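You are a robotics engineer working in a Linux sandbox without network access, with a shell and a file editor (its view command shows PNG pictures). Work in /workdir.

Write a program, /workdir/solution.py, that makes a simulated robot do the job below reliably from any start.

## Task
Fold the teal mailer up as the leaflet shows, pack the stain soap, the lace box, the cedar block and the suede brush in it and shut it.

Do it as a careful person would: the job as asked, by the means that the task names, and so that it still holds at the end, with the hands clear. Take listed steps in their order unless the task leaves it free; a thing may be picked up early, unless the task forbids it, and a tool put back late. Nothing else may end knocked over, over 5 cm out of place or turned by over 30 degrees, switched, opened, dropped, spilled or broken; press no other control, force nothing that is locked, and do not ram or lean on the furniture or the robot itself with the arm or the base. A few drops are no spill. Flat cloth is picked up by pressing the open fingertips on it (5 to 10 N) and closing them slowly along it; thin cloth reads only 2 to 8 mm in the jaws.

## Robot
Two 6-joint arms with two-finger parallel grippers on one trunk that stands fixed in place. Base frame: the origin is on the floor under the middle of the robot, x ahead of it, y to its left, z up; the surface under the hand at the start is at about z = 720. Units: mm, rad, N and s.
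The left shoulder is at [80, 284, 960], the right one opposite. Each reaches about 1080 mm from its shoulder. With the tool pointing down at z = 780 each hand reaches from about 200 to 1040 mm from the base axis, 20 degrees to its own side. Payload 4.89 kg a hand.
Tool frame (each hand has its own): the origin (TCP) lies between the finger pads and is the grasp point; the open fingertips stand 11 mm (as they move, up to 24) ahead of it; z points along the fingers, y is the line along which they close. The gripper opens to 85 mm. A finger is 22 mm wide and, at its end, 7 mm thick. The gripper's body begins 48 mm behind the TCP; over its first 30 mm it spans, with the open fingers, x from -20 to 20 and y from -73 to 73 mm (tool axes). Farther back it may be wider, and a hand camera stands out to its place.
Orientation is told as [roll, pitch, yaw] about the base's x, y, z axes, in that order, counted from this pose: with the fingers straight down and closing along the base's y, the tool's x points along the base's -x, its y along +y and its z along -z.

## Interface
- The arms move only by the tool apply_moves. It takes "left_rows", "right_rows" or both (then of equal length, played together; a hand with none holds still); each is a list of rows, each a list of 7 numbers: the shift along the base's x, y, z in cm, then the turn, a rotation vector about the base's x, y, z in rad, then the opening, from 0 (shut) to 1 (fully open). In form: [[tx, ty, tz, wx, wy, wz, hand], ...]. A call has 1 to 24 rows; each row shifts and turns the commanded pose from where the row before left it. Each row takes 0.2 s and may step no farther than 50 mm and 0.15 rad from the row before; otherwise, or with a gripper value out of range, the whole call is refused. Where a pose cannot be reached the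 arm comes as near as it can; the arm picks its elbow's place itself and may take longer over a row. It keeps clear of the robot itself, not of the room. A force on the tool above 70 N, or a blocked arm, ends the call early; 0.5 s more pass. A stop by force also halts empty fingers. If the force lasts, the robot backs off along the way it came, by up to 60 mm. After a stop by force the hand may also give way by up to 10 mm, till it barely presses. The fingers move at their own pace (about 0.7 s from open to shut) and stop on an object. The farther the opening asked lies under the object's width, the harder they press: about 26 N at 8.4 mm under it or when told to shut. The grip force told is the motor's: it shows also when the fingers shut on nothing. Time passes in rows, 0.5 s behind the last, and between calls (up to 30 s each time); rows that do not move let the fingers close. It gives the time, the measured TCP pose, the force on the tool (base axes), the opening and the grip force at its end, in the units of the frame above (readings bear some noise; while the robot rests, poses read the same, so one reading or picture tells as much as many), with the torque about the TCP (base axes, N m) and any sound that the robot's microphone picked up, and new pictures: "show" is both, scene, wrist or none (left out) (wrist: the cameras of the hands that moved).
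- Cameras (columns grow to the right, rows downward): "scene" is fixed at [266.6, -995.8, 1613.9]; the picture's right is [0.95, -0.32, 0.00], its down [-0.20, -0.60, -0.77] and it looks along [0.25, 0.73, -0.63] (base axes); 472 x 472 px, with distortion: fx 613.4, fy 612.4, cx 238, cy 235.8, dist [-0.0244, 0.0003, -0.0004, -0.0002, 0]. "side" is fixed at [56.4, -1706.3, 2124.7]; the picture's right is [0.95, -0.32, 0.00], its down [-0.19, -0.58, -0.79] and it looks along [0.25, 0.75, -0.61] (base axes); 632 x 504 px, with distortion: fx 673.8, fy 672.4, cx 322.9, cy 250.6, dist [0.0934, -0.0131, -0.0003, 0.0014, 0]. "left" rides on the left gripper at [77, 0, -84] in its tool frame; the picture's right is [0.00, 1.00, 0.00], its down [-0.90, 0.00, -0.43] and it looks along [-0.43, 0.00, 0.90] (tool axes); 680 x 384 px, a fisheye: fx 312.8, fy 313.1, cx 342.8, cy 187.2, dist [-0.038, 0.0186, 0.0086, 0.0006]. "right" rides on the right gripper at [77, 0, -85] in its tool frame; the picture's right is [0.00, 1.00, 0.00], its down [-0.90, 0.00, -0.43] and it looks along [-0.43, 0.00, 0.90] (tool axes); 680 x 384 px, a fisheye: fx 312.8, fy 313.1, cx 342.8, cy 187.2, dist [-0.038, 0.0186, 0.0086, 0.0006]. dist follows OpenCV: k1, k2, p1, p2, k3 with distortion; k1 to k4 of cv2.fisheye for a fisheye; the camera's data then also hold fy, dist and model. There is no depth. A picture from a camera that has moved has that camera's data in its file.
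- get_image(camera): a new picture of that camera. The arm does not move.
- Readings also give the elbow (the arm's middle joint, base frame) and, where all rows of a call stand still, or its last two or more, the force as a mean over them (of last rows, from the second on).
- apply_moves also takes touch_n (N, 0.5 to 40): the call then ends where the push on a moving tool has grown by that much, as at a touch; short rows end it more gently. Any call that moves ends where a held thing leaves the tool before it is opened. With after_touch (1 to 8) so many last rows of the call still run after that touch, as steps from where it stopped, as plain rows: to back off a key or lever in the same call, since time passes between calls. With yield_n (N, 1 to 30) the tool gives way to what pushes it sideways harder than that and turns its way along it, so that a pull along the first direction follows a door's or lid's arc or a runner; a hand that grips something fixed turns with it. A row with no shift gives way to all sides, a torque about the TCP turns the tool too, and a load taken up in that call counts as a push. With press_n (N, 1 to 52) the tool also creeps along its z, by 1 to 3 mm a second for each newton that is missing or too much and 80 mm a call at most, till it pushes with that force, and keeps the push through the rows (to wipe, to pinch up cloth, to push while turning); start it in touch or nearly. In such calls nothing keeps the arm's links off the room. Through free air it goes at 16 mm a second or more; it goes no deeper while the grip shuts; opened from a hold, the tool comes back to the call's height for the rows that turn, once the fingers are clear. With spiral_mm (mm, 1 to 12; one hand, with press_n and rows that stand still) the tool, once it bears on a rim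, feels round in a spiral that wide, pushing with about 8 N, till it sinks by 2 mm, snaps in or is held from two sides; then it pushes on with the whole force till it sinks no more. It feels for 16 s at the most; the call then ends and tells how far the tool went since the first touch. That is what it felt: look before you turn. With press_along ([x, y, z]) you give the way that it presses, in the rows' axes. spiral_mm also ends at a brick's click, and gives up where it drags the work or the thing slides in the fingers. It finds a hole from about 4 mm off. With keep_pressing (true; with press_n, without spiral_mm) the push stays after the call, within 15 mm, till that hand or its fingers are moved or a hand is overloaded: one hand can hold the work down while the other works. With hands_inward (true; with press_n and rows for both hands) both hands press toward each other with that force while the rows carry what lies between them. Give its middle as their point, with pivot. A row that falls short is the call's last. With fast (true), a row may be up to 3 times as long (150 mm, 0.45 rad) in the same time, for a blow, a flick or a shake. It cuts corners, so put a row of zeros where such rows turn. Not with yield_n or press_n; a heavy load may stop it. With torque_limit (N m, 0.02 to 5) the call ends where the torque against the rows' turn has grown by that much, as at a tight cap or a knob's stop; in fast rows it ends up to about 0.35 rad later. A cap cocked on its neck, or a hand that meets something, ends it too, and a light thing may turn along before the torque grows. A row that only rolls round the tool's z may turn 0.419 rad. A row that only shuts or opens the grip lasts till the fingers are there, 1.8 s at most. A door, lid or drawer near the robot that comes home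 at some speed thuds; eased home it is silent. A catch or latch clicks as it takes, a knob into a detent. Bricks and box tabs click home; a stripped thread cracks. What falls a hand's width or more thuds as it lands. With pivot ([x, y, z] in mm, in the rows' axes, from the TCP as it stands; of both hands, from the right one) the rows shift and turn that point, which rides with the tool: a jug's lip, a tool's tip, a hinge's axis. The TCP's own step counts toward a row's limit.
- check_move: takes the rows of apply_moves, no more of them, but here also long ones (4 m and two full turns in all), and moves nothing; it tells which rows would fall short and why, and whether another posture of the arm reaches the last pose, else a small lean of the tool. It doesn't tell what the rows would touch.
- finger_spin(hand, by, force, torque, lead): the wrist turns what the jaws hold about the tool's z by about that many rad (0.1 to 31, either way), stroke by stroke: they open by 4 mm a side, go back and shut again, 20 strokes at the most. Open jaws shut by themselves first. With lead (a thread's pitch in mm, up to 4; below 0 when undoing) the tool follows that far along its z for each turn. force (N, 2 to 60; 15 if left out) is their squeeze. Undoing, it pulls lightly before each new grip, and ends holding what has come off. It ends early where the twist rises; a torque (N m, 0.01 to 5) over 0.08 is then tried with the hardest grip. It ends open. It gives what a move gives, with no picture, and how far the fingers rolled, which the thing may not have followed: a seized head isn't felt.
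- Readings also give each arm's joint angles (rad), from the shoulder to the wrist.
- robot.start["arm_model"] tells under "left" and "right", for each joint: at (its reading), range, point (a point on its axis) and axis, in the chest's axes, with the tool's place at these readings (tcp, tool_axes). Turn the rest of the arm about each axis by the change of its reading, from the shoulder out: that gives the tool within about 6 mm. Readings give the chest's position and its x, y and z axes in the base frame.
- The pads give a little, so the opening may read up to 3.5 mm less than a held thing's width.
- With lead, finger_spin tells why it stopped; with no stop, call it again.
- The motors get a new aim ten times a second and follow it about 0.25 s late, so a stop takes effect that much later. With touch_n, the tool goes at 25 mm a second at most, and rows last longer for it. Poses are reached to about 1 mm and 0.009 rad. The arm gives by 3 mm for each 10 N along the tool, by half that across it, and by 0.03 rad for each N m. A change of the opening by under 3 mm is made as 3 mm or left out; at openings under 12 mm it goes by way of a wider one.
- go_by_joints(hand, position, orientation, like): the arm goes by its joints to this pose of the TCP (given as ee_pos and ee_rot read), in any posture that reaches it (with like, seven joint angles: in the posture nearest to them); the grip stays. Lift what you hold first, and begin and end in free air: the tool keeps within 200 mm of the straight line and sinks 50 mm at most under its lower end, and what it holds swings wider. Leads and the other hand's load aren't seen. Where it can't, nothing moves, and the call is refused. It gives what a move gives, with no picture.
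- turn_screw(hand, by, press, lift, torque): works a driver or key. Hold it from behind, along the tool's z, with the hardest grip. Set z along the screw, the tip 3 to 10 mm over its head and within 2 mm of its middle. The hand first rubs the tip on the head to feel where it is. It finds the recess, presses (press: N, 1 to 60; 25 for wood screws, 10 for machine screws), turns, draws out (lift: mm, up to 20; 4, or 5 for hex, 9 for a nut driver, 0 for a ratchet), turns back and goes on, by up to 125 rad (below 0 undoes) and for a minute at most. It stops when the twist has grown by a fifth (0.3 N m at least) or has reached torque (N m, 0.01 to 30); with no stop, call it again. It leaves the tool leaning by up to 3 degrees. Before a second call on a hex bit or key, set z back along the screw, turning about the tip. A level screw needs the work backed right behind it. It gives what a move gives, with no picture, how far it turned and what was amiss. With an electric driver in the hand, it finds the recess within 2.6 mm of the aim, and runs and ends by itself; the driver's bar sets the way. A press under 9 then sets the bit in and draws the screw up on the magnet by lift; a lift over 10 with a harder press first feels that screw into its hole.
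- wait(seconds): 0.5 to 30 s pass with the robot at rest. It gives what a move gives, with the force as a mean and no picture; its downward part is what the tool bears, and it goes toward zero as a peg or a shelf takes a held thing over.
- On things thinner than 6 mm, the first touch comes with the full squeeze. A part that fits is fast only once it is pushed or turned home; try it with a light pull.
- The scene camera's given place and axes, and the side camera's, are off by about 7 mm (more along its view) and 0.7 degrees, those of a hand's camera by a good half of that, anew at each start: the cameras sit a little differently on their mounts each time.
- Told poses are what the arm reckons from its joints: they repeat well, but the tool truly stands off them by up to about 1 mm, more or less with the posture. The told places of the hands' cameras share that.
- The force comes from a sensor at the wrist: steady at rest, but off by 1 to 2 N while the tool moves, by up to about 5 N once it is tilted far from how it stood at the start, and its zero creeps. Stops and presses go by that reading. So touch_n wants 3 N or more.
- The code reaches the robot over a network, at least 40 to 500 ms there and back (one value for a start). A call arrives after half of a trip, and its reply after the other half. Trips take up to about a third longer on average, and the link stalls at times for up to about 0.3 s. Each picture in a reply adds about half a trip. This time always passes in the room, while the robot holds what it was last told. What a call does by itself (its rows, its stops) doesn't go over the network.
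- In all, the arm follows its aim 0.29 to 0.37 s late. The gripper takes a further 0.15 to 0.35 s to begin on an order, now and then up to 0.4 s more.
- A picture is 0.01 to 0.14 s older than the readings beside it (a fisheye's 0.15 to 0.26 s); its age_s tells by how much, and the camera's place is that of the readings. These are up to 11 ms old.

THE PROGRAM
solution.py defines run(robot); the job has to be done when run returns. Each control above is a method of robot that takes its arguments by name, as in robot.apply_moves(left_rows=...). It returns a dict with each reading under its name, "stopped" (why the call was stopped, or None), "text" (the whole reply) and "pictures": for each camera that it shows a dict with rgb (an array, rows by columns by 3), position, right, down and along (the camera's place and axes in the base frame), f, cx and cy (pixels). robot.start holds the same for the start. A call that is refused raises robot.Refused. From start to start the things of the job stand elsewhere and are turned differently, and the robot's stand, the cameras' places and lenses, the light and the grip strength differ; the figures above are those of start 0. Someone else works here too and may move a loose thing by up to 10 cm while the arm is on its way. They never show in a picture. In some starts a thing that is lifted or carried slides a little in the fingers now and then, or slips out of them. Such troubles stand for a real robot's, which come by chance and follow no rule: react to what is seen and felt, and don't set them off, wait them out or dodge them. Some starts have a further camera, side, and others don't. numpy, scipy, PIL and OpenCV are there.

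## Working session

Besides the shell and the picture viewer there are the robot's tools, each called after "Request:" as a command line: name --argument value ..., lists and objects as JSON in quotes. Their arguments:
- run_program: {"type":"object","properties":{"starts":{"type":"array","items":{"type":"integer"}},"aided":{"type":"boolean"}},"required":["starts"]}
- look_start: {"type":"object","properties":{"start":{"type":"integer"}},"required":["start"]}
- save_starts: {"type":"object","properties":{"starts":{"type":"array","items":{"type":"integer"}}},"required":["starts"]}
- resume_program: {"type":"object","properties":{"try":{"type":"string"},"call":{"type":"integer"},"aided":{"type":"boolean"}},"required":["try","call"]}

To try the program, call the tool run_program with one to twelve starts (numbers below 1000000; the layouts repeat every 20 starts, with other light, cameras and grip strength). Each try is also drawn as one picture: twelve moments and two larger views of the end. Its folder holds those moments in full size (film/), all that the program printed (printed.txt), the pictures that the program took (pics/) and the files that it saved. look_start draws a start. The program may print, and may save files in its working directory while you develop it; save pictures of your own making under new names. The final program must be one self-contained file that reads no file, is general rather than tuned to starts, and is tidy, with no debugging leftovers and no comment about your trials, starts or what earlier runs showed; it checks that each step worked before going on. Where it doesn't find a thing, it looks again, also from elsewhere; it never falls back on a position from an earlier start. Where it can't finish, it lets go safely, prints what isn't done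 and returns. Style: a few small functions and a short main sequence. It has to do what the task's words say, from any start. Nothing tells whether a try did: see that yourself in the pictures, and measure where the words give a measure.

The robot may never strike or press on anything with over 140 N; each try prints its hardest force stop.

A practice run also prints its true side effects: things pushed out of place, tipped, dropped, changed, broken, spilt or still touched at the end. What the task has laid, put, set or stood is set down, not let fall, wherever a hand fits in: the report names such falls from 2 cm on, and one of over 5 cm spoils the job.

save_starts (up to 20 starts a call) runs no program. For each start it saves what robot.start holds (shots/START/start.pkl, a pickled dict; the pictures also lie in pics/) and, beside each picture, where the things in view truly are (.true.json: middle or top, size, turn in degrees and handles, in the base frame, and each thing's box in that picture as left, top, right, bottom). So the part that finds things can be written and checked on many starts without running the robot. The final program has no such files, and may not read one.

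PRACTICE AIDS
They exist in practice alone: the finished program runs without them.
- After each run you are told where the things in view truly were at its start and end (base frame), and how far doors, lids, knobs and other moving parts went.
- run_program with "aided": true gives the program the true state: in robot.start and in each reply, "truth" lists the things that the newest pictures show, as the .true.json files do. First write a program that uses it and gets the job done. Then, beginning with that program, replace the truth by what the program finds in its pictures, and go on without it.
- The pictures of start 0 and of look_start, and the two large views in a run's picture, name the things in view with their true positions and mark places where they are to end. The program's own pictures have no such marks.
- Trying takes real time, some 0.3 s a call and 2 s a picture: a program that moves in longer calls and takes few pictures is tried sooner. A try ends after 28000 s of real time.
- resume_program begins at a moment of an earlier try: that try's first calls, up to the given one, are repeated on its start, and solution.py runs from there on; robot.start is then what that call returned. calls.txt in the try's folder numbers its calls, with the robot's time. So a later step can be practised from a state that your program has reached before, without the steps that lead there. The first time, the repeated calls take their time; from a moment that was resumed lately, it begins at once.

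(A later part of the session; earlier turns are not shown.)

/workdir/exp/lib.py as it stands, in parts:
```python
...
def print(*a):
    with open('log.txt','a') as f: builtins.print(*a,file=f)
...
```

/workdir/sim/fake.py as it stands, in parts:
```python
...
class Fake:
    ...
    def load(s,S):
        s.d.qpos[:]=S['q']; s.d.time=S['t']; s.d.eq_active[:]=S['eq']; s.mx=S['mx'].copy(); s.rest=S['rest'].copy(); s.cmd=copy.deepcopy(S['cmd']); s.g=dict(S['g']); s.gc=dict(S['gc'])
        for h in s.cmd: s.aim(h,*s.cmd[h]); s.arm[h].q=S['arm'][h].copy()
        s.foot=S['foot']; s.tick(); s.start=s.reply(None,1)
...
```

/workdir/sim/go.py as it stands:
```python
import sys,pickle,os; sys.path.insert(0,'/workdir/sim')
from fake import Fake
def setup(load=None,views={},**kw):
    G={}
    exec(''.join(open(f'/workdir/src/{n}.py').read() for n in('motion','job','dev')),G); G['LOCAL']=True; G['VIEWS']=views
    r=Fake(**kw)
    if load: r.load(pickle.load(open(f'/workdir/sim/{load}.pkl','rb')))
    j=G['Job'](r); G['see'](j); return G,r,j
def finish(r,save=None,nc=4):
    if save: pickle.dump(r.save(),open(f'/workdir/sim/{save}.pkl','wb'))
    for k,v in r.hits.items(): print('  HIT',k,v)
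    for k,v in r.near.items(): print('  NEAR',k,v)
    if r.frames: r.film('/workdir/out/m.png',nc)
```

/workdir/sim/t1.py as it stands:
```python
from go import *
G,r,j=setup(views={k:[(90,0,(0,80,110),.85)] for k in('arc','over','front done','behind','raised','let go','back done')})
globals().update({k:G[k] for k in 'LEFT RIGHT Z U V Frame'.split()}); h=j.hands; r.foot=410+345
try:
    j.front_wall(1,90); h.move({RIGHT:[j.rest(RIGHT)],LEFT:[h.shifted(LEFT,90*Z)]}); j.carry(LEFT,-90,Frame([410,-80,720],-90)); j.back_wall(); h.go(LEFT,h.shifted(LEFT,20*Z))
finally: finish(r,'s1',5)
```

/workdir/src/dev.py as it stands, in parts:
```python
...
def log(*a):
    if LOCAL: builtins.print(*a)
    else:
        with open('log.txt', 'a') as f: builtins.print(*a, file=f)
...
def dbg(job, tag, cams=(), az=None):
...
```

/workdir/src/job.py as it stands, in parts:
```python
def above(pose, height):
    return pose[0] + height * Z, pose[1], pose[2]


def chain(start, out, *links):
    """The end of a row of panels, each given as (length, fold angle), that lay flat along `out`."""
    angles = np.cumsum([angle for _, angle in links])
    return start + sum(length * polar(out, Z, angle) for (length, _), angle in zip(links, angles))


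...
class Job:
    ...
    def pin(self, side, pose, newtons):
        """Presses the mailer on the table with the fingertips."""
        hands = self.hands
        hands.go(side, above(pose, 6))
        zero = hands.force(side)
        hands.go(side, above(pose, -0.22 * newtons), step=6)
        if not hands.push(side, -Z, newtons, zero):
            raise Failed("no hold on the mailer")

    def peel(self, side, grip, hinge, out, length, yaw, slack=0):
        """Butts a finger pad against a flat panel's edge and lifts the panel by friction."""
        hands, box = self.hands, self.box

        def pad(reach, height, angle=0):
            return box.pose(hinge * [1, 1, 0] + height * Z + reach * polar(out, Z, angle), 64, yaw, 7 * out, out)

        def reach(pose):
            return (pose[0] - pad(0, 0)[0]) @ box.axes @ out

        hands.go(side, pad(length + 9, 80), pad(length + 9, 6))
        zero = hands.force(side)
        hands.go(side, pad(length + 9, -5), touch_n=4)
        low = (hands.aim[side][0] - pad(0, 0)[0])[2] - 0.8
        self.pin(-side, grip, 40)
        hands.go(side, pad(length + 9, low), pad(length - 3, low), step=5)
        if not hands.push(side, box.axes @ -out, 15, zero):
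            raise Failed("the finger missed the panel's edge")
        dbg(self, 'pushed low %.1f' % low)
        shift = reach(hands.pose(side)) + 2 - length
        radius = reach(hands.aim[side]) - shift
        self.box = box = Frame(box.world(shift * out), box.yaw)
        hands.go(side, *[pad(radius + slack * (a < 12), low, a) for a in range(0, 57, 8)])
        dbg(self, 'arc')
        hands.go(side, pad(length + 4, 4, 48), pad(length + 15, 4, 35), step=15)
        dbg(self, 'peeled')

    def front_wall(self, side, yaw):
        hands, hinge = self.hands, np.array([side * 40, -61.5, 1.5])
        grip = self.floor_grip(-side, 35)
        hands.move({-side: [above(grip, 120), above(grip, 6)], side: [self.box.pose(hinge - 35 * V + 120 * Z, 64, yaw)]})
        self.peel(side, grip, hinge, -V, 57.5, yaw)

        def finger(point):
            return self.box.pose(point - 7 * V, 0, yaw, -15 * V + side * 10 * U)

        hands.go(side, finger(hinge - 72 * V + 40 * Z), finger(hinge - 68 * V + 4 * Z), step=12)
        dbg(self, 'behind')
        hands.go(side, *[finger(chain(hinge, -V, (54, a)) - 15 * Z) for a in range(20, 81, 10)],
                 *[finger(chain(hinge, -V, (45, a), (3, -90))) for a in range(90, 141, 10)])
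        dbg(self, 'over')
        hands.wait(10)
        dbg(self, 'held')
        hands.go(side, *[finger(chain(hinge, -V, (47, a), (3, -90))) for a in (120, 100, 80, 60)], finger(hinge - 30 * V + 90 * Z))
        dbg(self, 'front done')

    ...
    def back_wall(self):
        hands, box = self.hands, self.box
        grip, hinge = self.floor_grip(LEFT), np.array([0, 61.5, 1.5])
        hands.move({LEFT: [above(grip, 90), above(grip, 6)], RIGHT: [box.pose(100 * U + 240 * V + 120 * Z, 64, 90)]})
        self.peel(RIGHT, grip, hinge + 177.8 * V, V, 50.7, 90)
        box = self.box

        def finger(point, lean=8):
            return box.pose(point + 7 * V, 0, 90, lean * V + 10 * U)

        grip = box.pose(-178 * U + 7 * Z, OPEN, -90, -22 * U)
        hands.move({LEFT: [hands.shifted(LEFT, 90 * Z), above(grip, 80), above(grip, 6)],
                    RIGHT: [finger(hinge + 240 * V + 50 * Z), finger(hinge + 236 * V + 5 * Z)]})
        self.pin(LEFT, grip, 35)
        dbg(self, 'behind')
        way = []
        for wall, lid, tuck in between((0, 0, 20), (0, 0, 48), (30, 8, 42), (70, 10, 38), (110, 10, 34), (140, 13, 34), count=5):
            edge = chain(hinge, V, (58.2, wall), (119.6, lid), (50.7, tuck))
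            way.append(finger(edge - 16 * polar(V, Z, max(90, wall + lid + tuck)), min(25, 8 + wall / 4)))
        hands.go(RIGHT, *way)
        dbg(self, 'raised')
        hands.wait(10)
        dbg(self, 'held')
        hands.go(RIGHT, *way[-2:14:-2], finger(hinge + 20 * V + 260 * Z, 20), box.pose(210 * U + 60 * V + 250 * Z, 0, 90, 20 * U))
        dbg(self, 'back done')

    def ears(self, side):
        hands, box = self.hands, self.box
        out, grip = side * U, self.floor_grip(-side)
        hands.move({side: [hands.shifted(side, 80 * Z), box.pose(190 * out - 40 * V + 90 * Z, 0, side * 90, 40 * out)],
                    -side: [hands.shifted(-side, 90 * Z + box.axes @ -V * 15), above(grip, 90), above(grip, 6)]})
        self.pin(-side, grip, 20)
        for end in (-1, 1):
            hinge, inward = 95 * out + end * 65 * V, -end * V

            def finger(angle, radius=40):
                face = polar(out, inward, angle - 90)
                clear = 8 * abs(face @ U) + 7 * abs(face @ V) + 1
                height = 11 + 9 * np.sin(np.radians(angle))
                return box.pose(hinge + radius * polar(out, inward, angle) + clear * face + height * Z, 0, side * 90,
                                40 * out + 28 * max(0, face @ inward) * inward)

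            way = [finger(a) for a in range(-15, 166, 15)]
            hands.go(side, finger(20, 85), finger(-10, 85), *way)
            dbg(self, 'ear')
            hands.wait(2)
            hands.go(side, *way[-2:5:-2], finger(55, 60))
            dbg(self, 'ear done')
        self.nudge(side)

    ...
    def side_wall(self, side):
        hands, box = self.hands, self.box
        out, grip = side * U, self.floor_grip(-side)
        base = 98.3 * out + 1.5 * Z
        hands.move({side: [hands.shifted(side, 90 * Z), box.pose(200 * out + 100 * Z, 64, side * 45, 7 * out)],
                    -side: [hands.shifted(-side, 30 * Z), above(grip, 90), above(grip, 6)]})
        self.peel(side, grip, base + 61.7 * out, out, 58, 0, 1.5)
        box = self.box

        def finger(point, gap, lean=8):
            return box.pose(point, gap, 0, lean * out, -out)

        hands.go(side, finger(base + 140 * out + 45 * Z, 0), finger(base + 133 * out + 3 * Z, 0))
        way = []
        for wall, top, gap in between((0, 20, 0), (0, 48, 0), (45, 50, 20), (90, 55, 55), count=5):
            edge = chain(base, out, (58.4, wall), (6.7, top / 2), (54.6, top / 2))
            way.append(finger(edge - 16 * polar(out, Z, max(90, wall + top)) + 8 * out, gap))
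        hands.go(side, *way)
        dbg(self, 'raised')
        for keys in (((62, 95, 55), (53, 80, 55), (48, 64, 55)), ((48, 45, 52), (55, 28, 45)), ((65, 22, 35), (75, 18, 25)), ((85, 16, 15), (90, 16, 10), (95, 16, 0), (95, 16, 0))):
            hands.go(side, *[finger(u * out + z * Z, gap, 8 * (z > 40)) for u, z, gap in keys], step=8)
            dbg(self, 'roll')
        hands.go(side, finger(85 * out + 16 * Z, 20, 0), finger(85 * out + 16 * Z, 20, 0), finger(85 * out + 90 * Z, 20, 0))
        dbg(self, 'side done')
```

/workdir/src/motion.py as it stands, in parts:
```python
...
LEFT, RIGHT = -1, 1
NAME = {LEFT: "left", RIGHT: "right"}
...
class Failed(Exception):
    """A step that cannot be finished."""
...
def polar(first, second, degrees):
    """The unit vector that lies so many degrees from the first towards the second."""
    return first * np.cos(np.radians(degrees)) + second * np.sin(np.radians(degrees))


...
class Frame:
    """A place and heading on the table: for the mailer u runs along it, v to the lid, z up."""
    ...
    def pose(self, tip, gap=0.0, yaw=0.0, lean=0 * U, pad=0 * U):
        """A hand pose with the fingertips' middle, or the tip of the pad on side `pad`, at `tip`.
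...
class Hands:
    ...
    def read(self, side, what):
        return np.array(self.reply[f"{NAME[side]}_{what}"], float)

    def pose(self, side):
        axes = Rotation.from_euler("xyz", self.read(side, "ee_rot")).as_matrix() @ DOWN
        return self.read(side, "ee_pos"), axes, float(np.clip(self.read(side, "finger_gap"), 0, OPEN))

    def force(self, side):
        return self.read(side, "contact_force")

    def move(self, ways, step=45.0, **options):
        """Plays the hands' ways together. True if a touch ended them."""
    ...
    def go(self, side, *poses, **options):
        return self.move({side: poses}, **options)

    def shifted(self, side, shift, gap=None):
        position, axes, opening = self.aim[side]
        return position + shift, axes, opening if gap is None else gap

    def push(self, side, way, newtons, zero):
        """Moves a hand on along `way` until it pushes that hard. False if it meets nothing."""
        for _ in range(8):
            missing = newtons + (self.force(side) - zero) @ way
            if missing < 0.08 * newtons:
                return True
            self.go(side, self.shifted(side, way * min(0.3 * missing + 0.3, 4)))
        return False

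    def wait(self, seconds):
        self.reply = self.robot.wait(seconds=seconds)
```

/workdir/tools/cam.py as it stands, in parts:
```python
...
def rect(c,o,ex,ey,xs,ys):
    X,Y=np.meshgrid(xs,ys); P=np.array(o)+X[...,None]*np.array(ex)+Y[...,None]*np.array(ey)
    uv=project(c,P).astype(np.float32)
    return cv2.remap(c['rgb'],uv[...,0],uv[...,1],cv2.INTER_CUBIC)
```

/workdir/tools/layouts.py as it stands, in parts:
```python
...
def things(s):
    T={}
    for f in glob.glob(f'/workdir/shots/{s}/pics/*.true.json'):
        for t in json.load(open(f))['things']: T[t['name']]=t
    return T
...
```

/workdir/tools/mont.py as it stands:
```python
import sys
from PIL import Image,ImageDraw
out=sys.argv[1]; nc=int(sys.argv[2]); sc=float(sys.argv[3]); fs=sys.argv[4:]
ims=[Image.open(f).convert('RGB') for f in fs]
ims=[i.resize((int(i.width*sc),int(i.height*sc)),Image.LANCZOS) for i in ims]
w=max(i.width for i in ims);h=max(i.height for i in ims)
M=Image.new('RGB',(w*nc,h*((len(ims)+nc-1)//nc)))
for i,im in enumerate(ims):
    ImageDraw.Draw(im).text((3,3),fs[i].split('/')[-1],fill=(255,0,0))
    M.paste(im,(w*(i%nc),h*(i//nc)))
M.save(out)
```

```bash
cd /workdir; ./lg | sed 's/ tilt 0//'
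```

```text
/workdir/runs/017_start7
g85 l4      k4 F[  3.1 -14.1   3.8] dz -0.7 | 9/-1.4 9/-1.4 9/-1.4 9/-1.4 9/-1.3 9/-1.2 9/-1.4 8/-1.3 8/-1.4 8/-1.4 8/-1.6 8/-1.8 8/-1.6 8/-1.5 t 17.3
   STOP stopped in row 1 (left hand): the held thing left the tool; the commanded pose is now the measured one
g64 l7      k7 F[  2.7 -15.1   2.5] dz -1.4 | 11/-2.1 11/-2.1 11/-1.8 11/-1.7 11/-2.1 11/-1.8 11/-2.1 11/-2.2 10/-1.7 10/-1.8 10/-1.9 10/-1.9 10/-1.9 10/-1.8 t 16.8
   STOP stopped in row 1 (left hand): the held thing left the tool; the commanded pose is now the measured one
c l0        k6 F[  2.5 -14.6   2.8] dz -0.1 | 10/-2.2 10/-2.2 10/-2.3 10/-2.0 9/-2.3 9/-2.4 9/-2.3 9/-2.3 9/-2.0 9/-2.6 9/-2.3 9/-1.8 9/-2.2 9/-2.2 t 16.8
   STOP stopped in row 1 (left hand): the held thing left the tool; the commanded pose is now the measured one
c l-8       k4 F[  1.7 -13.6   3.2] dz -0.3 | 11/-1.8 11/-1.7 11/-1.6 11/-1.7 11/-1.4 11/-1.9 11/-1.4 11/-1.6 10/-1.5 10/-1.7 11/-1.6 10/-1.7 10/-1.5 10/-1.7 t 16.9
   STOP stopped in row 1 (left hand): the held thing left the tool; the commanded pose is now the measured one
c l8        k9 F[-0.6 -1.2  2.6] dz 3.0 | -0/-0.6 t 0.0
cy0 l0      k5 F[  1.9 -15.3   3.3] dz 0.3 | 10/-1.6 10/-1.4 10/-1.6 10/-1.5 9/-1.5 10/-1.3 9/-1.3 9/-1.5 9/-1.4 9/-1.4 9/-1.6 9/-1.9 9/-1.3 9/-1.5 t 16.8
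   STOP stopped in row 1 (left hand): the held thing left the tool; the commanded pose is now the measured one
c l0 N20    k6 F[  4.8 -18.6   3.3] dz 0.2 | 14/-1.0 14/-1.3 14/-1.1 14/-1.2 14/-1.2 13/-1.3 13/-1.4 13/-1.4 13/-1.1 13/-1.1 13/-1.2 13/-1.4 13/-1.5 13/-1.4 t 16.9
   STOP stopped in row 1 (left hand): the held thing left the tool; the commanded pose is now the measured one
g85 l4 N20  k8 F[  5.1 -19.2   1.7] dz -0.9 | 17/-0.3 17/-0.4 17/-0.6 16/-0.6 16/-0.5 16/-0.3 16/-0.5 16/-0.3 16/-0.6 16/-0.7 16/-0.8 15/-0.7 15/-0.7 15/-0.4 t 17.0
   STOP stopped in row 1 (left hand): the held thing left the tool; the commanded pose is now the measured one
c l0 N10    k3 F[ 1.6 -9.5  3.7] dz -0.1 | 7/-1.8 8/-2.1 7/-1.6 7/-2.3 7/-2.0 7/-1.9 7/-2.0 7/-1.9 7/-1.8 7/-2.1 7/-2.2 7/-1.9 7/-2.1 6/-2.1 t 17.0
```

```bash
cd /workdir; python3 - <<'E'
s=open('src/job.py').read()
a=s.index("    def peel(self"); b=s.index("    def front_wall(self")
s=s[:a]+'''    def peel(self, side, grip, hinge, out, length, yaw, squeeze=1.2):
        """Butts the shut fingers against a flat panel's edge and lifts the panel by friction."""
        hands = self.hands

        def finger(reach, height, angle=0):
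            tip = hinge * [1, 1, 0] + height * Z + 7 * out + reach * polar(out, Z, angle)
            return self.box.pose(tip, 0, yaw, -2 * out)

        def place(pose):
            return (pose[0] - finger(0, 0)[0]) @ self.box.axes @ np.c_[out, Z]

        for _ in range(4):
            hands.move({side: [finger(length + 10, 70), finger(length + 10, 6)], -side: [above(grip, 6)]})
            zero, outward = hands.force(side), self.box.axes @ out
            on_table = hands.go(side, finger(length + 10, -4), touch_n=4)
            low = place(hands.aim[side])[1] - 1 if on_table else -3
            self.pin(-side, grip, 45)
            hands.go(side, finger(length + 10, low), finger(length - 3, low), step=6)
            if hands.push(side, zero, (-outward, 17), *[(-Z, 2.5)] * on_table):
                dbg(self, 'pushed low %.1f' % low)
                shift = place(hands.pose(side))[0] + 0.5 - length
                self.box = Frame(self.box.origin + shift * outward, self.box.yaw)
                radius, low = place(hands.aim[side])
                hands.go(side, *[finger(radius - squeeze - a / 40, low, a) for a in range(6, 49, 6)])
                dbg(self, 'arc')
                if (hands.force(side) - zero) @ outward > 2:
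                    hands.go(side, finger(length + 3, 0, 42), finger(length + 14, 0, 30), step=15)
                    dbg(self, 'peeled')
                    return
        raise Failed("a panel would not come off the table")

'''+s[b:]
s=s.replace("if not hands.push(side, -Z, newtons, zero):","if not hands.push(side, zero, (-Z, newtons)):")
s=s.replace("[self.box.pose(hinge - 35 * V + 120 * Z, 64, yaw)]","[self.box.pose(hinge - 75 * V + 120 * Z, 0, yaw)]")
s=s.replace("hands.go(side, finger(hinge - 72 * V + 40 * Z), finger(hinge - 68 * V + 4 * Z), step=12)","hands.go(side, finger(hinge - 66 * V + 4 * Z))")
s=s.replace("box.pose(100 * U + 240 * V + 120 * Z, 64, 90)","box.pose(100 * U + 280 * V + 120 * Z, 0, 90)")
s=s.replace("[finger(hinge + 240 * V + 50 * Z), finger(hinge + 236 * V + 5 * Z)]","[finger(hinge + 236 * V + 5 * Z)]")
s=s.replace("box.pose(200 * out + 100 * Z, 64, side * 45, 7 * out)","box.pose(220 * out + 100 * Z, 0, side * 45, 7 * out)")
s=s.replace("out, 58, 0, 1.5)","out, 58, 0, 0.3)")
s=s.replace("hands.go(side, finger(base + 140 * out + 45 * Z, 0), finger(base + 133 * out + 3 * Z, 0))","hands.go(side, finger(base + 135 * out + 5 * Z, 0))")
s=s.replace(", (110, 10, 34), (140, 13, 34), count=5)",", (110, 10, 34), count=5)")
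a=s.index("        dbg(self, 'raised')\n        hands.wait(10)"); b=s.index("    def ears(self")
s=s[:a]+'''        dbg(self, 'raised')
        hands.wait(2)
        hands.go(RIGHT, finger(hinge - 90 * V + 265 * Z, 20), finger(hinge + 215 * V + 255 * Z), finger(hinge + 215 * V + 100 * Z),
                 finger(hinge + 120 * V + 20 * U + 55 * Z, 45))
        dbg(self, 'let go')
        way = [finger(chain(hinge + 20 * U, V, (46, a), (4, -90)) - 5 * V + 3 * Z, 50) for a in range(34, 147, 8)]
        hands.go(RIGHT, *way)
        dbg(self, 'over')
        hands.wait(10)
        dbg(self, 'held')
        hands.go(RIGHT, *way[:2:-2], finger(hinge + 80 * V + 60 * U + 70 * Z, 45), box.pose(200 * U + 100 * V + 120 * Z, 0, 90, 20 * U))
        dbg(self, 'back done')

'''+s[b:]
open('src/job.py','w').write(s)
s=open('src/motion.py').read()
a=s.index("    def push(self"); b=s.index("    def wait(self")
s=s[:a]+'''    def push(self, side, zero, *loads):
        """Moves a hand on until it pushes with each load (way, newtons). False if it meets nothing."""
        for _ in range(10):
            missing = [newtons + (self.force(side) - zero) @ way for way, newtons in loads]
            if all(abs(lack) < 1.2 + 0.04 * newtons for lack, (_, newtons) in zip(missing, loads)):
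                return True
            self.go(side, self.shifted(side, sum(way * np.clip(0.3 * lack, -3, 3) for lack, (way, _) in zip(missing, loads))))
        return False

'''+s[b:]
open('src/motion.py','w').write(s)
E
sim/r t1.py | tail -12; ./mk f1
```

```text
behind     t=58 | [1.4 1.5] -0.5 FW=77 LID=4 TF=-12
raised     t=62 | [ 1.3 -0.9] -1.2 BW=111 FW=77 LID=16 TF=-4
let go     t=69 | [ 1.4 -4.8] -2.3 BW=49 FW=76 LID=4 TF=-98
over       t=72 | [  1.1 -15.1] -5.1 BW=122 FW=76 LID=-10 TF=-40
held       t=82 | [  1.1 -15.9] -5.4 BW=122 FW=75 LID=-9 TF=-39
back done  t=86 | [  1.1 -16. ] -5.4 BW=68 FW=75 LID=-2 TF=-30
  HIT ('raised', 'tuck flap', 'right afol') 12.6
  HIT ('raised', 'right acoup', 'tuck flap') 4.2
  HIT ('let go', 'right acoup', 'tuck flap') 21.7
  HIT ('held', 'lid', 'right acoup') 0.4
  HIT ('held', 'right acoup', 'tuck flap') 2.6
  NEAR ('peeled', 'right leaflet') 12.1
```

Request:
run_program --starts '[7]' --aided true

```text
start 7: the program crashed; ended at 152 s after 85 calls; force stops 0; side effects: parcel is still touched; picture: runs/018_start7/film.png
truly, at the start (base frame, mm): teal mailer middle [464.0, 8.0, 721.0], turned -87.0 degrees; stain soap middle [722.0, 366.0, 738.0], turned 76.0 degrees; teal mailer inside top [468.0, 9.0, 723.0], turned -87.0 degrees; lace box middle [649.0, 380.0, 737.0], turned 70.0 degrees; cedar block middle [580.0, 409.0, 737.0], turned 76.0 degrees; suede brush middle [507.0, 423.0, 737.0], turned 70.0 degrees; teal mailer back wall middle [555.0, 13.0, 721.0], turned to -0.0 degrees (shut 90.0, open 0.0); teal mailer lid middle [643.0, 18.0, 721.0], turned to -0.0 degrees (shut 90.0, open 0.0); teal mailer right back ear middle [560.0, -109.0, 721.0], turned to 0.0 degrees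 (shut 90.0, open 0.0); teal mailer right lid wing middle [651.0, -90.0, 721.0], turned to 0.0 degrees (shut 90.0, open 0.0); goods board middle [614.0, 395.0, 724.0], turned 73.0 degrees; teal mailer left back ear middle [546.0, 135.0, 721.0], turned to 0.0 degrees (shut 90.0, open 0.0); teal mailer right outer wall middle [471.0, -119.0, 721.0], turned to 0.0 degrees (shut 90.0, open 0.0); teal mailer left lid wing middle [638.0, 127.0, 721.0], turned to 0.0 degrees (shut 90.0, open 0.0); teal mailer tuck flap middle [728.0, 23.0, 721.0], turned to -0.0 degrees (shut 90.0, open 0.0); teal mailer left outer wall middle [457.0, 136.0, 721.0], turned to 0.0 degrees (shut 90.0, open 0.0)
truly, at the end (base frame, mm): teal mailer middle [412.0, -85.0, 721.0], turned -93.0 degrees; stain soap middle [722.0, 366.0, 738.0], turned 76.0 degrees; teal mailer inside top [416.0, -86.0, 723.0], turned -93.0 degrees; lace box middle [649.0, 380.0, 737.0], turned 70.0 degrees; cedar block middle [580.0, 409.0, 737.0], turned 76.0 degrees; suede brush middle [507.0, 423.0, 737.0], turned 70.0 degrees; teal mailer right front ear middle [335.0, -203.0, 748.0], turned to 0.0 degrees (shut 90.0, open 0.0); teal mailer right inner wall middle [401.0, -277.0, 722.0], turned to 0.0 degrees (shut 90.0, open 0.0); teal mailer right wall top middle [403.0, -245.0, 722.0], turned to -0.0 degrees (shut 90.0, open 0.0); teal mailer front wall middle [342.0, -81.0, 749.0], turned to 71.8 degrees (shut 90.0, open 0.0); teal mailer left outer wall middle [420.0, 42.0, 722.0], turned to 0.0 degrees (shut 90.0, open 0.0); teal mailer back wall middle [478.0, -89.0, 750.0], turned to 80.6 degrees (shut 90.0, open 0.0); teal mailer right outer wall middle [405.0, -213.0, 722.0], turned to 0.2 degrees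 (shut 90.0, open 0.0); teal mailer left front ear middle [349.0, 41.0, 748.0], turned to 0.0 degrees (shut 90.0, open 0.0); teal mailer left back ear middle [486.0, 33.0, 749.0], turned to -0.9 degrees (shut 90.0, open 0.0); teal mailer left wall top middle [422.0, 74.0, 722.0], turned to -0.3 degrees (shut 90.0, open 0.0)
truly, parts that move: teal mailer back wall turns from 90 (shut) to 0 (open) degrees: -0 at the start, -0 to 137.7 on the way, 80.6 at the end; teal mailer lid turns from 90 (shut) to 0 (open) degrees: -0 at the start, -0 to 31.9 on the way, 14.1 at the end; teal mailer right back ear turns from 90 (shut) to 0 (open) degrees: 0 at the start, -4.8 to 0.1 on the way, -0.9 at the end; teal mailer right lid wing turns from 90 (shut) to 0 (open) degrees: 0 at the start, 0 to 0 on the way, 0 at the end; teal mailer left back ear turns from 90 (shut) to 0 (open) degrees: 0 at the start, -4.8 to 0.1 on the way, -0.9 at the end; teal mailer right outer wall turns from 90 (shut) to 0 (open) degrees: 0 at the start, 0 to 0.2 on the way, 0.2 at the end; teal mailer left lid wing turns from 90 (shut) to 0 (open) degrees: 0 at the start, 0 to 0 on the way, 0 at the end; teal mailer tuck flap turns from 90 (shut) to 0 (open) degrees: -0 at the start, -0 to 41.3 on the way, 22.1 at the end
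Traceback (most recent call last):
  File "solution.py", line 371, in run
    j.ears(1); j.ears(-1)
    ~~~~~~^^^
  File "solution.py", line 275, in ears
    hands.go(side, finger(20, 85), finger(-10, 85), *way)
    ~~~~~~~~^^^^^^^^^^^^^^^^^^^^^^^^^^^^^^^^^^^^^^^^^^^^^
  File "solution.py", line 103, in go
    return self.move({side: poses}, **options)
           ~~~~~~~~~^^^^^^^^^^^^^^^^^^^^^^^^^^
  File "solution.py", line 97, in move
    raise Failed(why)
<run_path>.Failed: out of reach
```

```bash
cd /workdir; ./lg | sed 's/ tilt 0//' | grep -v "^ear  "
```

```text
/workdir/runs/018_start7
pushed low -1.2 t=25 |l [-32  38   6] F[-6.8  0.2 40.1] g23 |r [  42 -116    0] F[  4.9 -15.6   2.2] g0 
arc        t=27 |l [-31  30   6] F[-6.5  1.1 39.7] g23 |r [  40 -101   38] F[-0.3  0.   0. ] g0 
   STOP stopped in row 4 (left hand): the held thing left the tool; the commanded pose is now the measured one
pushed low -1.2 t=41 |l [-31  27   7] F[-4.1 -2.6 44. ] g21 |r [  42 -127    0] F[  2.9 -15.3   3.9] g0 
arc        t=44 |l [-31  29   7] F[-5.9 -1.6 43.5] g21 |r [  41 -106   37] F[  2.4 -12.7   6.8] g0 
peeled     t=45 |l [-31  29   7] F[-5.4 -2.1 44.1] g21 |r [  40 -131   36] F[-0.1  0.2  0.1] g0 |box [-0.3  4.8] 4.0 FW=18
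behind     t=47 |l [-31  29   7] F[-5.3 -2.4 44. ] g21 |r [  40 -135    5] F[-0.5 -0.2 -0.3] g0 
over       t=50 |l [-31  29   7] F[-5.  -1.2 43. ] g21 |r [ 40 -37  34] F[-0.3 -4.3  3.1] g0 
held       t=61 |l [-31  29   7] F[-4.4 -1.6 43.2] g21 |r [ 40 -37  34] F[-0.2 -3.6  2.8] g0 |box [-0.3  5.8] 5.0 FW=122
front done t=64 |l [-31  29   7] F[-4.6 -1.6 43.3] g21 |r [ 40 -99  91] F[-0.4 -1.  -0.2] g0 |box [0.7 5.8] 5.0 FW=72
   STOP stopped in row 4 (left hand): the held thing left the tool; the commanded pose is now the measured one
pinched    t=72 |l [  0 -62  29] F[-0.4  0.3  1.1] g3 |r [224 -56 170] F[-0.6 -0.2  0.1] g85 
carried    t=75 |l [  0 -61  98] F[ 0.1  0.4 -0.7] g40 |r [142  42 170] F[-0.7 -0.4  0.1] g85 |box [0. 1.] 0.0 FW=72
pushed low -1.0 t=96 |l [-30  -2   7] F[-3.2 -5.1 43.8] g22 |r [  1 295   0] F[ 1.  16.8  2.7] g0 
arc        t=98 |l [-30  -1   7] F[-4.9 -6.3 44.2] g22 |r [  1 282  34] F[ 4.8 16.4  8.3] g0 
peeled     t=100 |l [-30  -1   7] F[-4.3 -6.4 44. ] g22 |r [  0 302  33] F[-0.2 -0.2 -0.7] g0 |box [-1.   0.7] 0.0 FW=72 TF=16
behind     t=108 |l [-178    0    6] F[ 0.1 -5.8 33. ] g85 |r [  1 305   7] F[-1.  -0.3  0.8] g0 
raised     t=113 |l [-178    1    6] F[-0.3 -2.7 32.8] g85 |r [  1 -42 176] F[-1.7  0.1  3.2] g0 |box [-1.  -1.3] -1.0 FW=72 LID=32 TF=30
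let go     t=121 |l [-178    1    6] F[-0.3 -2.3 32.5] g85 |r [ 20 188  55] F[-1.5  0.5  3. ] g0 
over       t=126 |l [-178    1    6] F[-0.3 -2.4 32.7] g85 |r [20 29 34] F[-2.8  4.3  9.9] g0 
held       t=136 |l [-178    1    6] F[-0.3 -2.1 32.2] g85 |r [21 29 33] F[-2.8  3.3  8.3] g0 |box [-1.  -1.3] -1.0 BW=138 LBE=-5 LID=14 RBE=-5
back done  t=141 |l [-178    1    6] F[-0.3 -2.2 32.2] g85 |r [200 101 120] F[-0.8 -0.8  0.5] g0 |box [-1.  -1.3] -1.0 
   NOTE t=152 right hand out of reach, approached as far as the arm can: row 3 (row 3: the arm would meet the robot's body; short by 22.0 mm and 0.0 rad)
    return self.move({side: poses}, **options)
           ~~~~~~~~~^^^^^^^^^^^^^^^^^^^^^^^^^^
  File "solution.py", line 97, in move
    raise Failed(why)
<run_path>.Failed: out of reach
```

```bash
cd /workdir; cat > exp/c1.py <<'E'
def run(robot):
    j=Job(robot); h=j.hands
    def sweep(side,y,z,yaw,lean,gap=0,x0=480):
        p,R,g=Frame([x0,y,720],-90).pose(z*Z,gap,yaw,lean); p0,R0,_=h.pose(side)
        rows=[[*((p-p0)/10),*Rotation.from_matrix(R@R0.T).as_rotvec(),gap/85]]+[[-1.5,0,0,0,0,0,gap/85]]*23
        r=robot.check_move(**{NAME[side]+'_rows':[[float(x) for x in r] for r in rows]}); t=r['text']
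        m=re.search(r'row (\d+)',t)
        if not m: log(NAME[side],y,z,yaw,lean,'all ok',t[:60]); return
        x=x0-15*(int(m.group(1))-2); w=p+[x-x0,0,0]-242*R[:,2]
        log(NAME[side],'y',y,'z',z,'yaw',yaw,'lean',lean[:2],'g',gap,'-> x ok',x,'wrist r %.0f'%np.hypot(w[0]-60,abs(w[1])-420),'|',t[:260] if y==-263 and yaw==90 else re.sub(r'.*?row \d+: ','',t,count=1,flags=re.S)[:45])
    h.move({LEFT:[Frame([500,500,720],-90).pose(300*Z,85)]})
    for y in (-263,-150,-420): sweep(RIGHT,y,10,90,40*U)
    for y in (-420,-500,-300,-200,-100,0):
        sweep(RIGHT,y,5,0,0*U); sweep(RIGHT,y,5,90,0*U)
    sweep(RIGHT,-420,5,-90,0*U,85); sweep(RIGHT,-100,5,90,0*U,85); sweep(RIGHT,-100,5,90,-15*V); sweep(RIGHT,50,5,90,-15*V); sweep(RIGHT,-100,5,90,27*U); sweep(RIGHT,-100,5,0,-25*V,85)
    sweep(RIGHT,-420,120,0,0*U,85)
E
./mk c1
```

```text
(no output)
```

Request:
run_program --starts '[2]' --aided true

```text
start 2: the program crashed; ended at 2 s after 1 calls; force stops 0; side effects: none; picture: runs/019_start2/film.png
truly, at the start (base frame, mm): teal mailer middle [335.0, -191.0, 721.0], turned -124.0 degrees; stain soap middle [435.0, 159.0, 738.0], turned 39.0 degrees; teal mailer inside top [338.0, -193.0, 723.0], turned -124.0 degrees; lace box middle [385.0, 214.0, 737.0], turned 33.0 degrees; cedar block middle [347.0, 279.0, 737.0], turned 39.0 degrees; suede brush middle [298.0, 334.0, 737.0], turned 33.0 degrees; leaflet middle [758.0, -92.0, 853.0], turned -103.0 degrees; teal mailer left lid wing middle [546.0, -202.0, 721.0], turned to 0.0 degrees (shut 90.0, open 0.0); teal mailer left back ear middle [477.0, -139.0, 721.0], turned to 0.0 degrees (shut 90.0, open 0.0); teal mailer tuck flap middle [555.0, -338.0, 721.0], turned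 to -0.0 degrees (shut 90.0, open 0.0); teal mailer lid middle [484.0, -291.0, 721.0], turned to 0.0 degrees (shut 90.0, open 0.0); teal mailer left inner wall middle [442.0, -32.0, 721.0], turned to 0.0 degrees (shut 90.0, open 0.0); teal mailer left wall top middle [424.0, -58.0, 721.0], turned to 0.0 degrees (shut 90.0, open 0.0); teal mailer left outer wall middle [406.0, -85.0, 721.0], turned to 0.0 degrees (shut 90.0, open 0.0); teal mailer back wall middle [410.0, -242.0, 721.0], turned to -0.0 degrees (shut 90.0, open 0.0); teal mailer right lid wing middle [425.0, -382.0, 721.0], turned to 0.0 degrees (shut 90.0, open 0.0)
truly, at the end (base frame, mm): teal mailer middle [335.0, -191.0, 721.0], turned -124.0 degrees; stain soap middle [435.0, 159.0, 738.0], turned 39.0 degrees; teal mailer inside top [338.0, -193.0, 723.0], turned -124.0 degrees; lace box middle [385.0, 214.0, 737.0], turned 33.0 degrees; cedar block middle [347.0, 279.0, 737.0], turned 39.0 degrees; suede brush middle [298.0, 334.0, 737.0], turned 33.0 degrees; leaflet middle [758.0, -92.0, 853.0], turned -103.0 degrees; teal mailer left lid wing middle [546.0, -202.0, 721.0], turned to 0.0 degrees (shut 90.0, open 0.0); teal mailer left back ear middle [477.0, -139.0, 721.0], turned to 0.0 degrees (shut 90.0, open 0.0); teal mailer tuck flap middle [555.0, -338.0, 721.0], turned to -0.0 degrees (shut 90.0, open 0.0); teal mailer lid middle [484.0, -291.0, 721.0], turned to 0.0 degrees (shut 90.0, open 0.0); teal mailer left inner wall middle [442.0, -32.0, 721.0], turned to 0.0 degrees (shut 90.0, open 0.0); teal mailer left wall top middle [424.0, -58.0, 721.0], turned to 0.0 degrees (shut 90.0, open 0.0); teal mailer left outer wall middle [406.0, -85.0, 721.0], turned to 0.0 degrees (shut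 90.0, open 0.0); teal mailer back wall middle [410.0, -242.0, 721.0], turned to -0.0 degrees (shut 90.0, open 0.0); teal mailer right lid wing middle [425.0, -382.0, 721.0], turned to 0.0 degrees (shut 90.0, open 0.0)
truly, parts that move: teal mailer left lid wing turns from 90 (shut) to 0 (open) degrees: 0 at the start, 0 to 0 on the way, 0 at the end; teal mailer left back ear turns from 90 (shut) to 0 (open) degrees: 0 at the start, 0 to 0 on the way, 0 at the end; teal mailer tuck flap turns from 90 (shut) to 0 (open) degrees: -0 at the start, -0 to -0 on the way, -0 at the end; teal mailer lid turns from 90 (shut) to 0 (open) degrees: 0 at the start, 0 to 0 on the way, 0 at the end; teal mailer left inner wall turns from 90 (shut) to 0 (open) degrees: 0 at the start, 0 to 0 on the way, 0 at the end; teal mailer left wall top turns from 90 (shut) to 0 (open) degrees: 0 at the start, 0 to 0 on the way, 0 at the end; teal mailer left outer wall turns from 90 (shut) to 0 (open) degrees: 0 at the start, 0 to 0 on the way, 0 at the end; teal mailer back wall turns from 90 (shut) to 0 (open) degrees: -0 at the start, -0 to -0 on the way, -0 at the end
Traceback (most recent call last):
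  File "solution.py", line 371, in run
    h.move({LEFT:[Frame([500,500,720],-90).pose(300*Z,85)]})
    ~~~~~~^^^^^^^^^^^^^^^^^^^^^^^^^^^^^^^^^^^^^^^^^^^^^^^^^^
  File "solution.py", line 97, in move
    raise Failed(why)
<run_path>.Failed: stopped in row 4 (left hand): the arm was blocked; the commanded pose is now the measured one
```

```bash
cd /workdir; ./lg
```

```text
/workdir/runs/019_start2
   STOP stopped in row 4 (left hand): the arm was blocked; the commanded pose is now the measured one
   NOTE t=1 the left forearm leant on something, up to 22 N
   NOTE t=1 stops so far: 1
    h.move({LEFT:[Frame([500,500,720],-90).pose(300*Z,85)]})
    ~~~~~~^^^^^^^^^^^^^^^^^^^^^^^^^^^^^^^^^^^^^^^^^^^^^^^^^^
  File "solution.py", line 97, in move
    raise Failed(why)
<run_path>.Failed: stopped in row 4 (left hand): the arm was blocked; the commanded pose is now the measured one
```

```bash
cd /workdir; python3 - <<'E'
import pickle,numpy as np
for s in range(20):
    d=pickle.load(open(f'shots/{s}/start.pkl','rb'))
    print(s,np.round(d['left_ee_pos']).astype(int),np.round(d['left_ee_rot'],1),np.round(d['right_ee_pos']).astype(int),np.round(d['right_ee_rot'],1),np.round(d['pictures']['scene']['position']).astype(int),'side' in d['pictures'], np.round(d['chest position']).astype(int))
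E
python3 tools/mont.py out/m.png 3 1 shots/2/pics/000_scene.png shots/2/pics/000_left.png $(ls runs/019_start2/film/* | tail -1)
```

```text
0 [679 377 960] [0. 0. 0.] [ 640 -178 1060] [ 0. -0.  0.] [ 267 -996 1614] True [  0   0 960]
1 [ 477  444 1040] [ 0.  0. -0.] [633 -91 994] [0. 0. 0.] [ 974  356 1586] True [  0   0 960]
2 [ 665  422 1027] [0. 0. 0.] [ 699 -146  955] [0. 0. 0.] [ -418 -1079  1973] True [  0   0 960]
3 [ 413  504 1010] [0. 0. 0.] [ 560   29 1043] [ 0. -0.  0.] [ 640 -590 1462] True [  0   0 960]
4 [566 448 994] [-0.  0.  0.] [553 -89 974] [0. 0. 0.] [1128  259 1433] True [  0   0 960]
5 [ 462  374 1012] [0. 0. 0.] [ 550 -110 1026] [0. 0. 0.] [  92 -558 1387] True [  0   0 960]
6 [550 334 963] [-0.  0. -0.] [ 542 -143  978] [0. 0. 0.] [ 716 -687 1405] True [  0   0 960]
7 [552 566 992] [0. 0. 0.] [ 561    0 1018] [ 0. -0.  0.] [ 560 -553 1460] True [  0   0 960]
8 [492 421 989] [0. 0. 0.] [ 602 -113  992] [0. 0. 0.] [1068  448 1522] True [  0   0 960]
9 [644 394 955] [0. 0. 0.] [ 603 -127  954] [0. 0. 0.] [ 968  358 1459] True [  0   0 960]
10 [441 494 993] [0. 0. 0.] [ 560  -32 1000] [-0. -0. -0.] [1002 -225 1562] True [  0   0 960]
11 [498 560 957] [0. 0. 0.] [ 559  -38 1034] [ 0. -0.  0.] [ 323 -658 1387] True [  0   0 960]
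12 [ 420  426 1048] [0. 0. 0.] [ 561  -10 1020] [ 0. -0. -0.] [ 229 -562 1506] True [  0   0 960]
13 [ 617  380 1025] [0. 0. 0.] [ 711 -198  960] [-0.  0.  0.] [ 147 -984 1514] True [  0   0 960]
14 [396 396 956] [0. 0. 0.] [644 -62 970] [0. 0. 0.] [ 194 -590 1345] True [  0   0 960]
15 [ 639  404 1036] [ 0. -0. -0.] [ 538 -156 1058] [0. 0. 0.] [ 308 -707 1471] True [  0   0 960]
16 [ 612  451 1030] [0. 0. 0.] [ 641  -86 1005] [0. 0. 0.] [ 132 -174 1504] True [  0   0 960]
17 [ 562  415 1046] [-0.  0.  0.] [ 585 -127  996] [0. 0. 0.] [ 129  427 1623] True [  0   0 960]
18 [ 533  430 1034] [0. 0. 0.] [ 560  -17 1033] [0. 0. 0.] [1036 -567 1805] True [  0   0 960]
19 [ 534  322 1029] [-0.  0.  0.] [ 549 -115 1000] [0. 0. 0.] [1069 -376 1482] True [  0   0 960]
```

View /workdir/out/m.png

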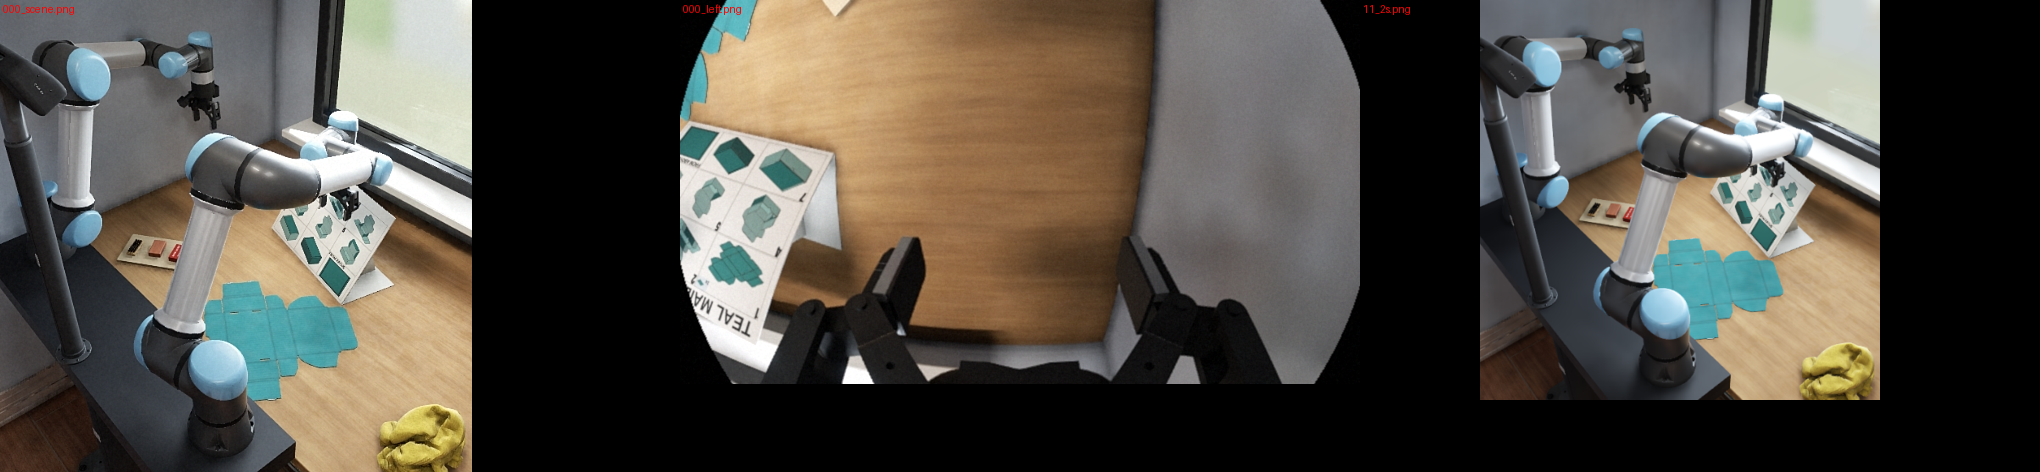

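```bash
cd /workdir; cat > /tmp/w.py <<'E'
import sys,pickle,numpy as np,cv2
sys.path.insert(0,'/workdir/tools'); from cam import *; from layouts import things
for s in range(20):
    c=load(f'shots/{s}/pics/000_left.png'); d=pickle.load(open(f'shots/{s}/start.pkl','rb')); p=d['left_ee_pos']
    ys=np.arange(p[1],p[1]+450,2.); im=rect(c,[0,0,720],[0,1,0],[1,0,0],ys,np.arange(p[0]-20,p[0]+100,4.)).astype(float)
    w=np.median((im[...,0]-im[...,2])/(im.sum(2)+1),axis=0); k=np.argmax(np.cumsum(w-(w[:20].mean()+w[-30:].min())/2))
    T=things(s); g=[T[n]['centre'] for n in('stain soap','lace box','cedar block','suede brush') if n in T]
    print(s,'hand y %.0f wall %.0f diff %.0f'%(p[1],ys[k],ys[k]-p[1]),'goods ymax',max([q[1] for q in g]or[0]),len(g),'xmin',min([q[0] for q in g]or[0]))
E
python3 /tmp/w.py; sed -i 's/^    h.move({LEFT:\[Frame.*$//' exp/c1.py; ./mk c1
```

```text
0 hand y 377 wall 593 diff 216 goods ymax 180.0 4 xmin 448.0
1 hand y 444 wall 600 diff 156 goods ymax 394.0 4 xmin 384.0
2 hand y 422 wall 590 diff 168 goods ymax 334.0 4 xmin 298.0
3 hand y 504 wall 696 diff 192 goods ymax 522.0 4 xmin 381.0
4 hand y 448 wall 648 diff 200 goods ymax 313.0 4 xmin 498.0
5 hand y 374 wall 602 diff 228 goods ymax 389.0 4 xmin 545.0
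6 hand y 334 wall 596 diff 262 goods ymax 375.0 4 xmin 608.0
7 hand y 566 wall 696 diff 130 goods ymax 423.0 4 xmin 507.0
8 hand y 421 wall 595 diff 174 goods ymax 290.0 4 xmin 398.0
9 hand y 394 wall 596 diff 202 goods ymax 294.0 4 xmin 332.0
10 hand y 494 wall 644 diff 150 goods ymax 457.0 4 xmin 328.0
11 hand y 560 wall 698 diff 138 goods ymax 382.0 4 xmin 379.0
12 hand y 426 wall 640 diff 214 goods ymax 323.0 4 xmin 408.0
13 hand y 380 wall 646 diff 266 goods ymax 313.0 4 xmin 527.0
14 hand y 396 wall 650 diff 254 goods ymax 361.0 4 xmin 469.0
15 hand y 404 wall 590 diff 186 goods ymax 260.0 4 xmin 394.0
16 hand y 451 wall 647 diff 196 goods ymax 380.0 4 xmin 596.0
17 hand y 415 wall 649 diff 234 goods ymax 331.0 4 xmin 447.0
18 hand y 430 wall 642 diff 212 goods ymax 416.0 4 xmin 384.0
19 hand y 322 wall 592 diff 270 goods ymax 400.0 4 xmin 539.0
```

Request:
run_program --starts '[2]' --aided true

```text
start 2: the program ran to its end; ended at 8 s after 22 calls; force stops 0; side effects: none; picture: runs/020_start2/film.png
truly, at the start (base frame, mm): teal mailer middle [335.0, -191.0, 721.0], turned -124.0 degrees; stain soap middle [435.0, 159.0, 738.0], turned 39.0 degrees; teal mailer inside top [338.0, -193.0, 723.0], turned -124.0 degrees; lace box middle [385.0, 214.0, 737.0], turned 33.0 degrees; cedar block middle [347.0, 279.0, 737.0], turned 39.0 degrees; suede brush middle [298.0, 334.0, 737.0], turned 33.0 degrees; leaflet middle [758.0, -92.0, 853.0], turned -103.0 degrees; teal mailer left lid wing middle [546.0, -202.0, 721.0], turned to 0.0 degrees (shut 90.0, open 0.0); teal mailer left back ear middle [477.0, -139.0, 721.0], turned to 0.0 degrees (shut 90.0, open 0.0); teal mailer tuck flap middle [555.0, -338.0, 721.0],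 turned to -0.0 degrees (shut 90.0, open 0.0); teal mailer lid middle [484.0, -291.0, 721.0], turned to 0.0 degrees (shut 90.0, open 0.0); teal mailer left inner wall middle [442.0, -32.0, 721.0], turned to 0.0 degrees (shut 90.0, open 0.0); teal mailer left wall top middle [424.0, -58.0, 721.0], turned to 0.0 degrees (shut 90.0, open 0.0); teal mailer left outer wall middle [406.0, -85.0, 721.0], turned to 0.0 degrees (shut 90.0, open 0.0); teal mailer back wall middle [410.0, -242.0, 721.0], turned to -0.0 degrees (shut 90.0, open 0.0); teal mailer right lid wing middle [425.0, -382.0, 721.0], turned to 0.0 degrees (shut 90.0, open 0.0)
truly, at the end (base frame, mm): teal mailer middle [335.0, -191.0, 721.0], turned -124.0 degrees; stain soap middle [435.0, 159.0, 738.0], turned 39.0 degrees; teal mailer inside top [338.0, -193.0, 723.0], turned -124.0 degrees; lace box middle [385.0, 214.0, 737.0], turned 33.0 degrees; cedar block middle [347.0, 279.0, 737.0], turned 39.0 degrees; suede brush middle [298.0, 334.0, 737.0], turned 33.0 degrees; leaflet middle [758.0, -92.0, 853.0], turned -103.0 degrees; teal mailer left lid wing middle [546.0, -202.0, 721.0], turned to 0.0 degrees (shut 90.0, open 0.0); teal mailer left back ear middle [477.0, -139.0, 721.0], turned to 0.0 degrees (shut 90.0, open 0.0); teal mailer tuck flap middle [555.0, -338.0, 721.0], turned to -0.0 degrees (shut 90.0, open 0.0); teal mailer lid middle [484.0, -291.0, 721.0], turned to 0.0 degrees (shut 90.0, open 0.0); teal mailer left inner wall middle [442.0, -32.0, 721.0], turned to 0.0 degrees (shut 90.0, open 0.0); teal mailer left wall top middle [424.0, -58.0, 721.0], turned to 0.0 degrees (shut 90.0, open 0.0); teal mailer left outer wall middle [406.0, -85.0, 721.0], turned to 0.0 degrees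 (shut 90.0, open 0.0); teal mailer back wall middle [410.0, -242.0, 721.0], turned to -0.0 degrees (shut 90.0, open 0.0); teal mailer right lid wing middle [425.0, -382.0, 721.0], turned to 0.0 degrees (shut 90.0, open 0.0)
truly, parts that move: teal mailer left lid wing turns from 90 (shut) to 0 (open) degrees: 0 at the start, 0 to 0 on the way, 0 at the end; teal mailer left back ear turns from 90 (shut) to 0 (open) degrees: 0 at the start, 0 to 0 on the way, 0 at the end; teal mailer tuck flap turns from 90 (shut) to 0 (open) degrees: -0 at the start, -0 to -0 on the way, -0 at the end; teal mailer lid turns from 90 (shut) to 0 (open) degrees: 0 at the start, 0 to 0 on the way, 0 at the end; teal mailer left inner wall turns from 90 (shut) to 0 (open) degrees: 0 at the start, 0 to 0 on the way, 0 at the end; teal mailer left wall top turns from 90 (shut) to 0 (open) degrees: 0 at the start, 0 to 0 on the way, 0 at the end; teal mailer left outer wall turns from 90 (shut) to 0 (open) degrees: 0 at the start, 0 to 0 on the way, 0 at the end; teal mailer back wall turns from 90 (shut) to 0 (open) degrees: -0 at the start, -0 to -0 on the way, -0 at the end
```

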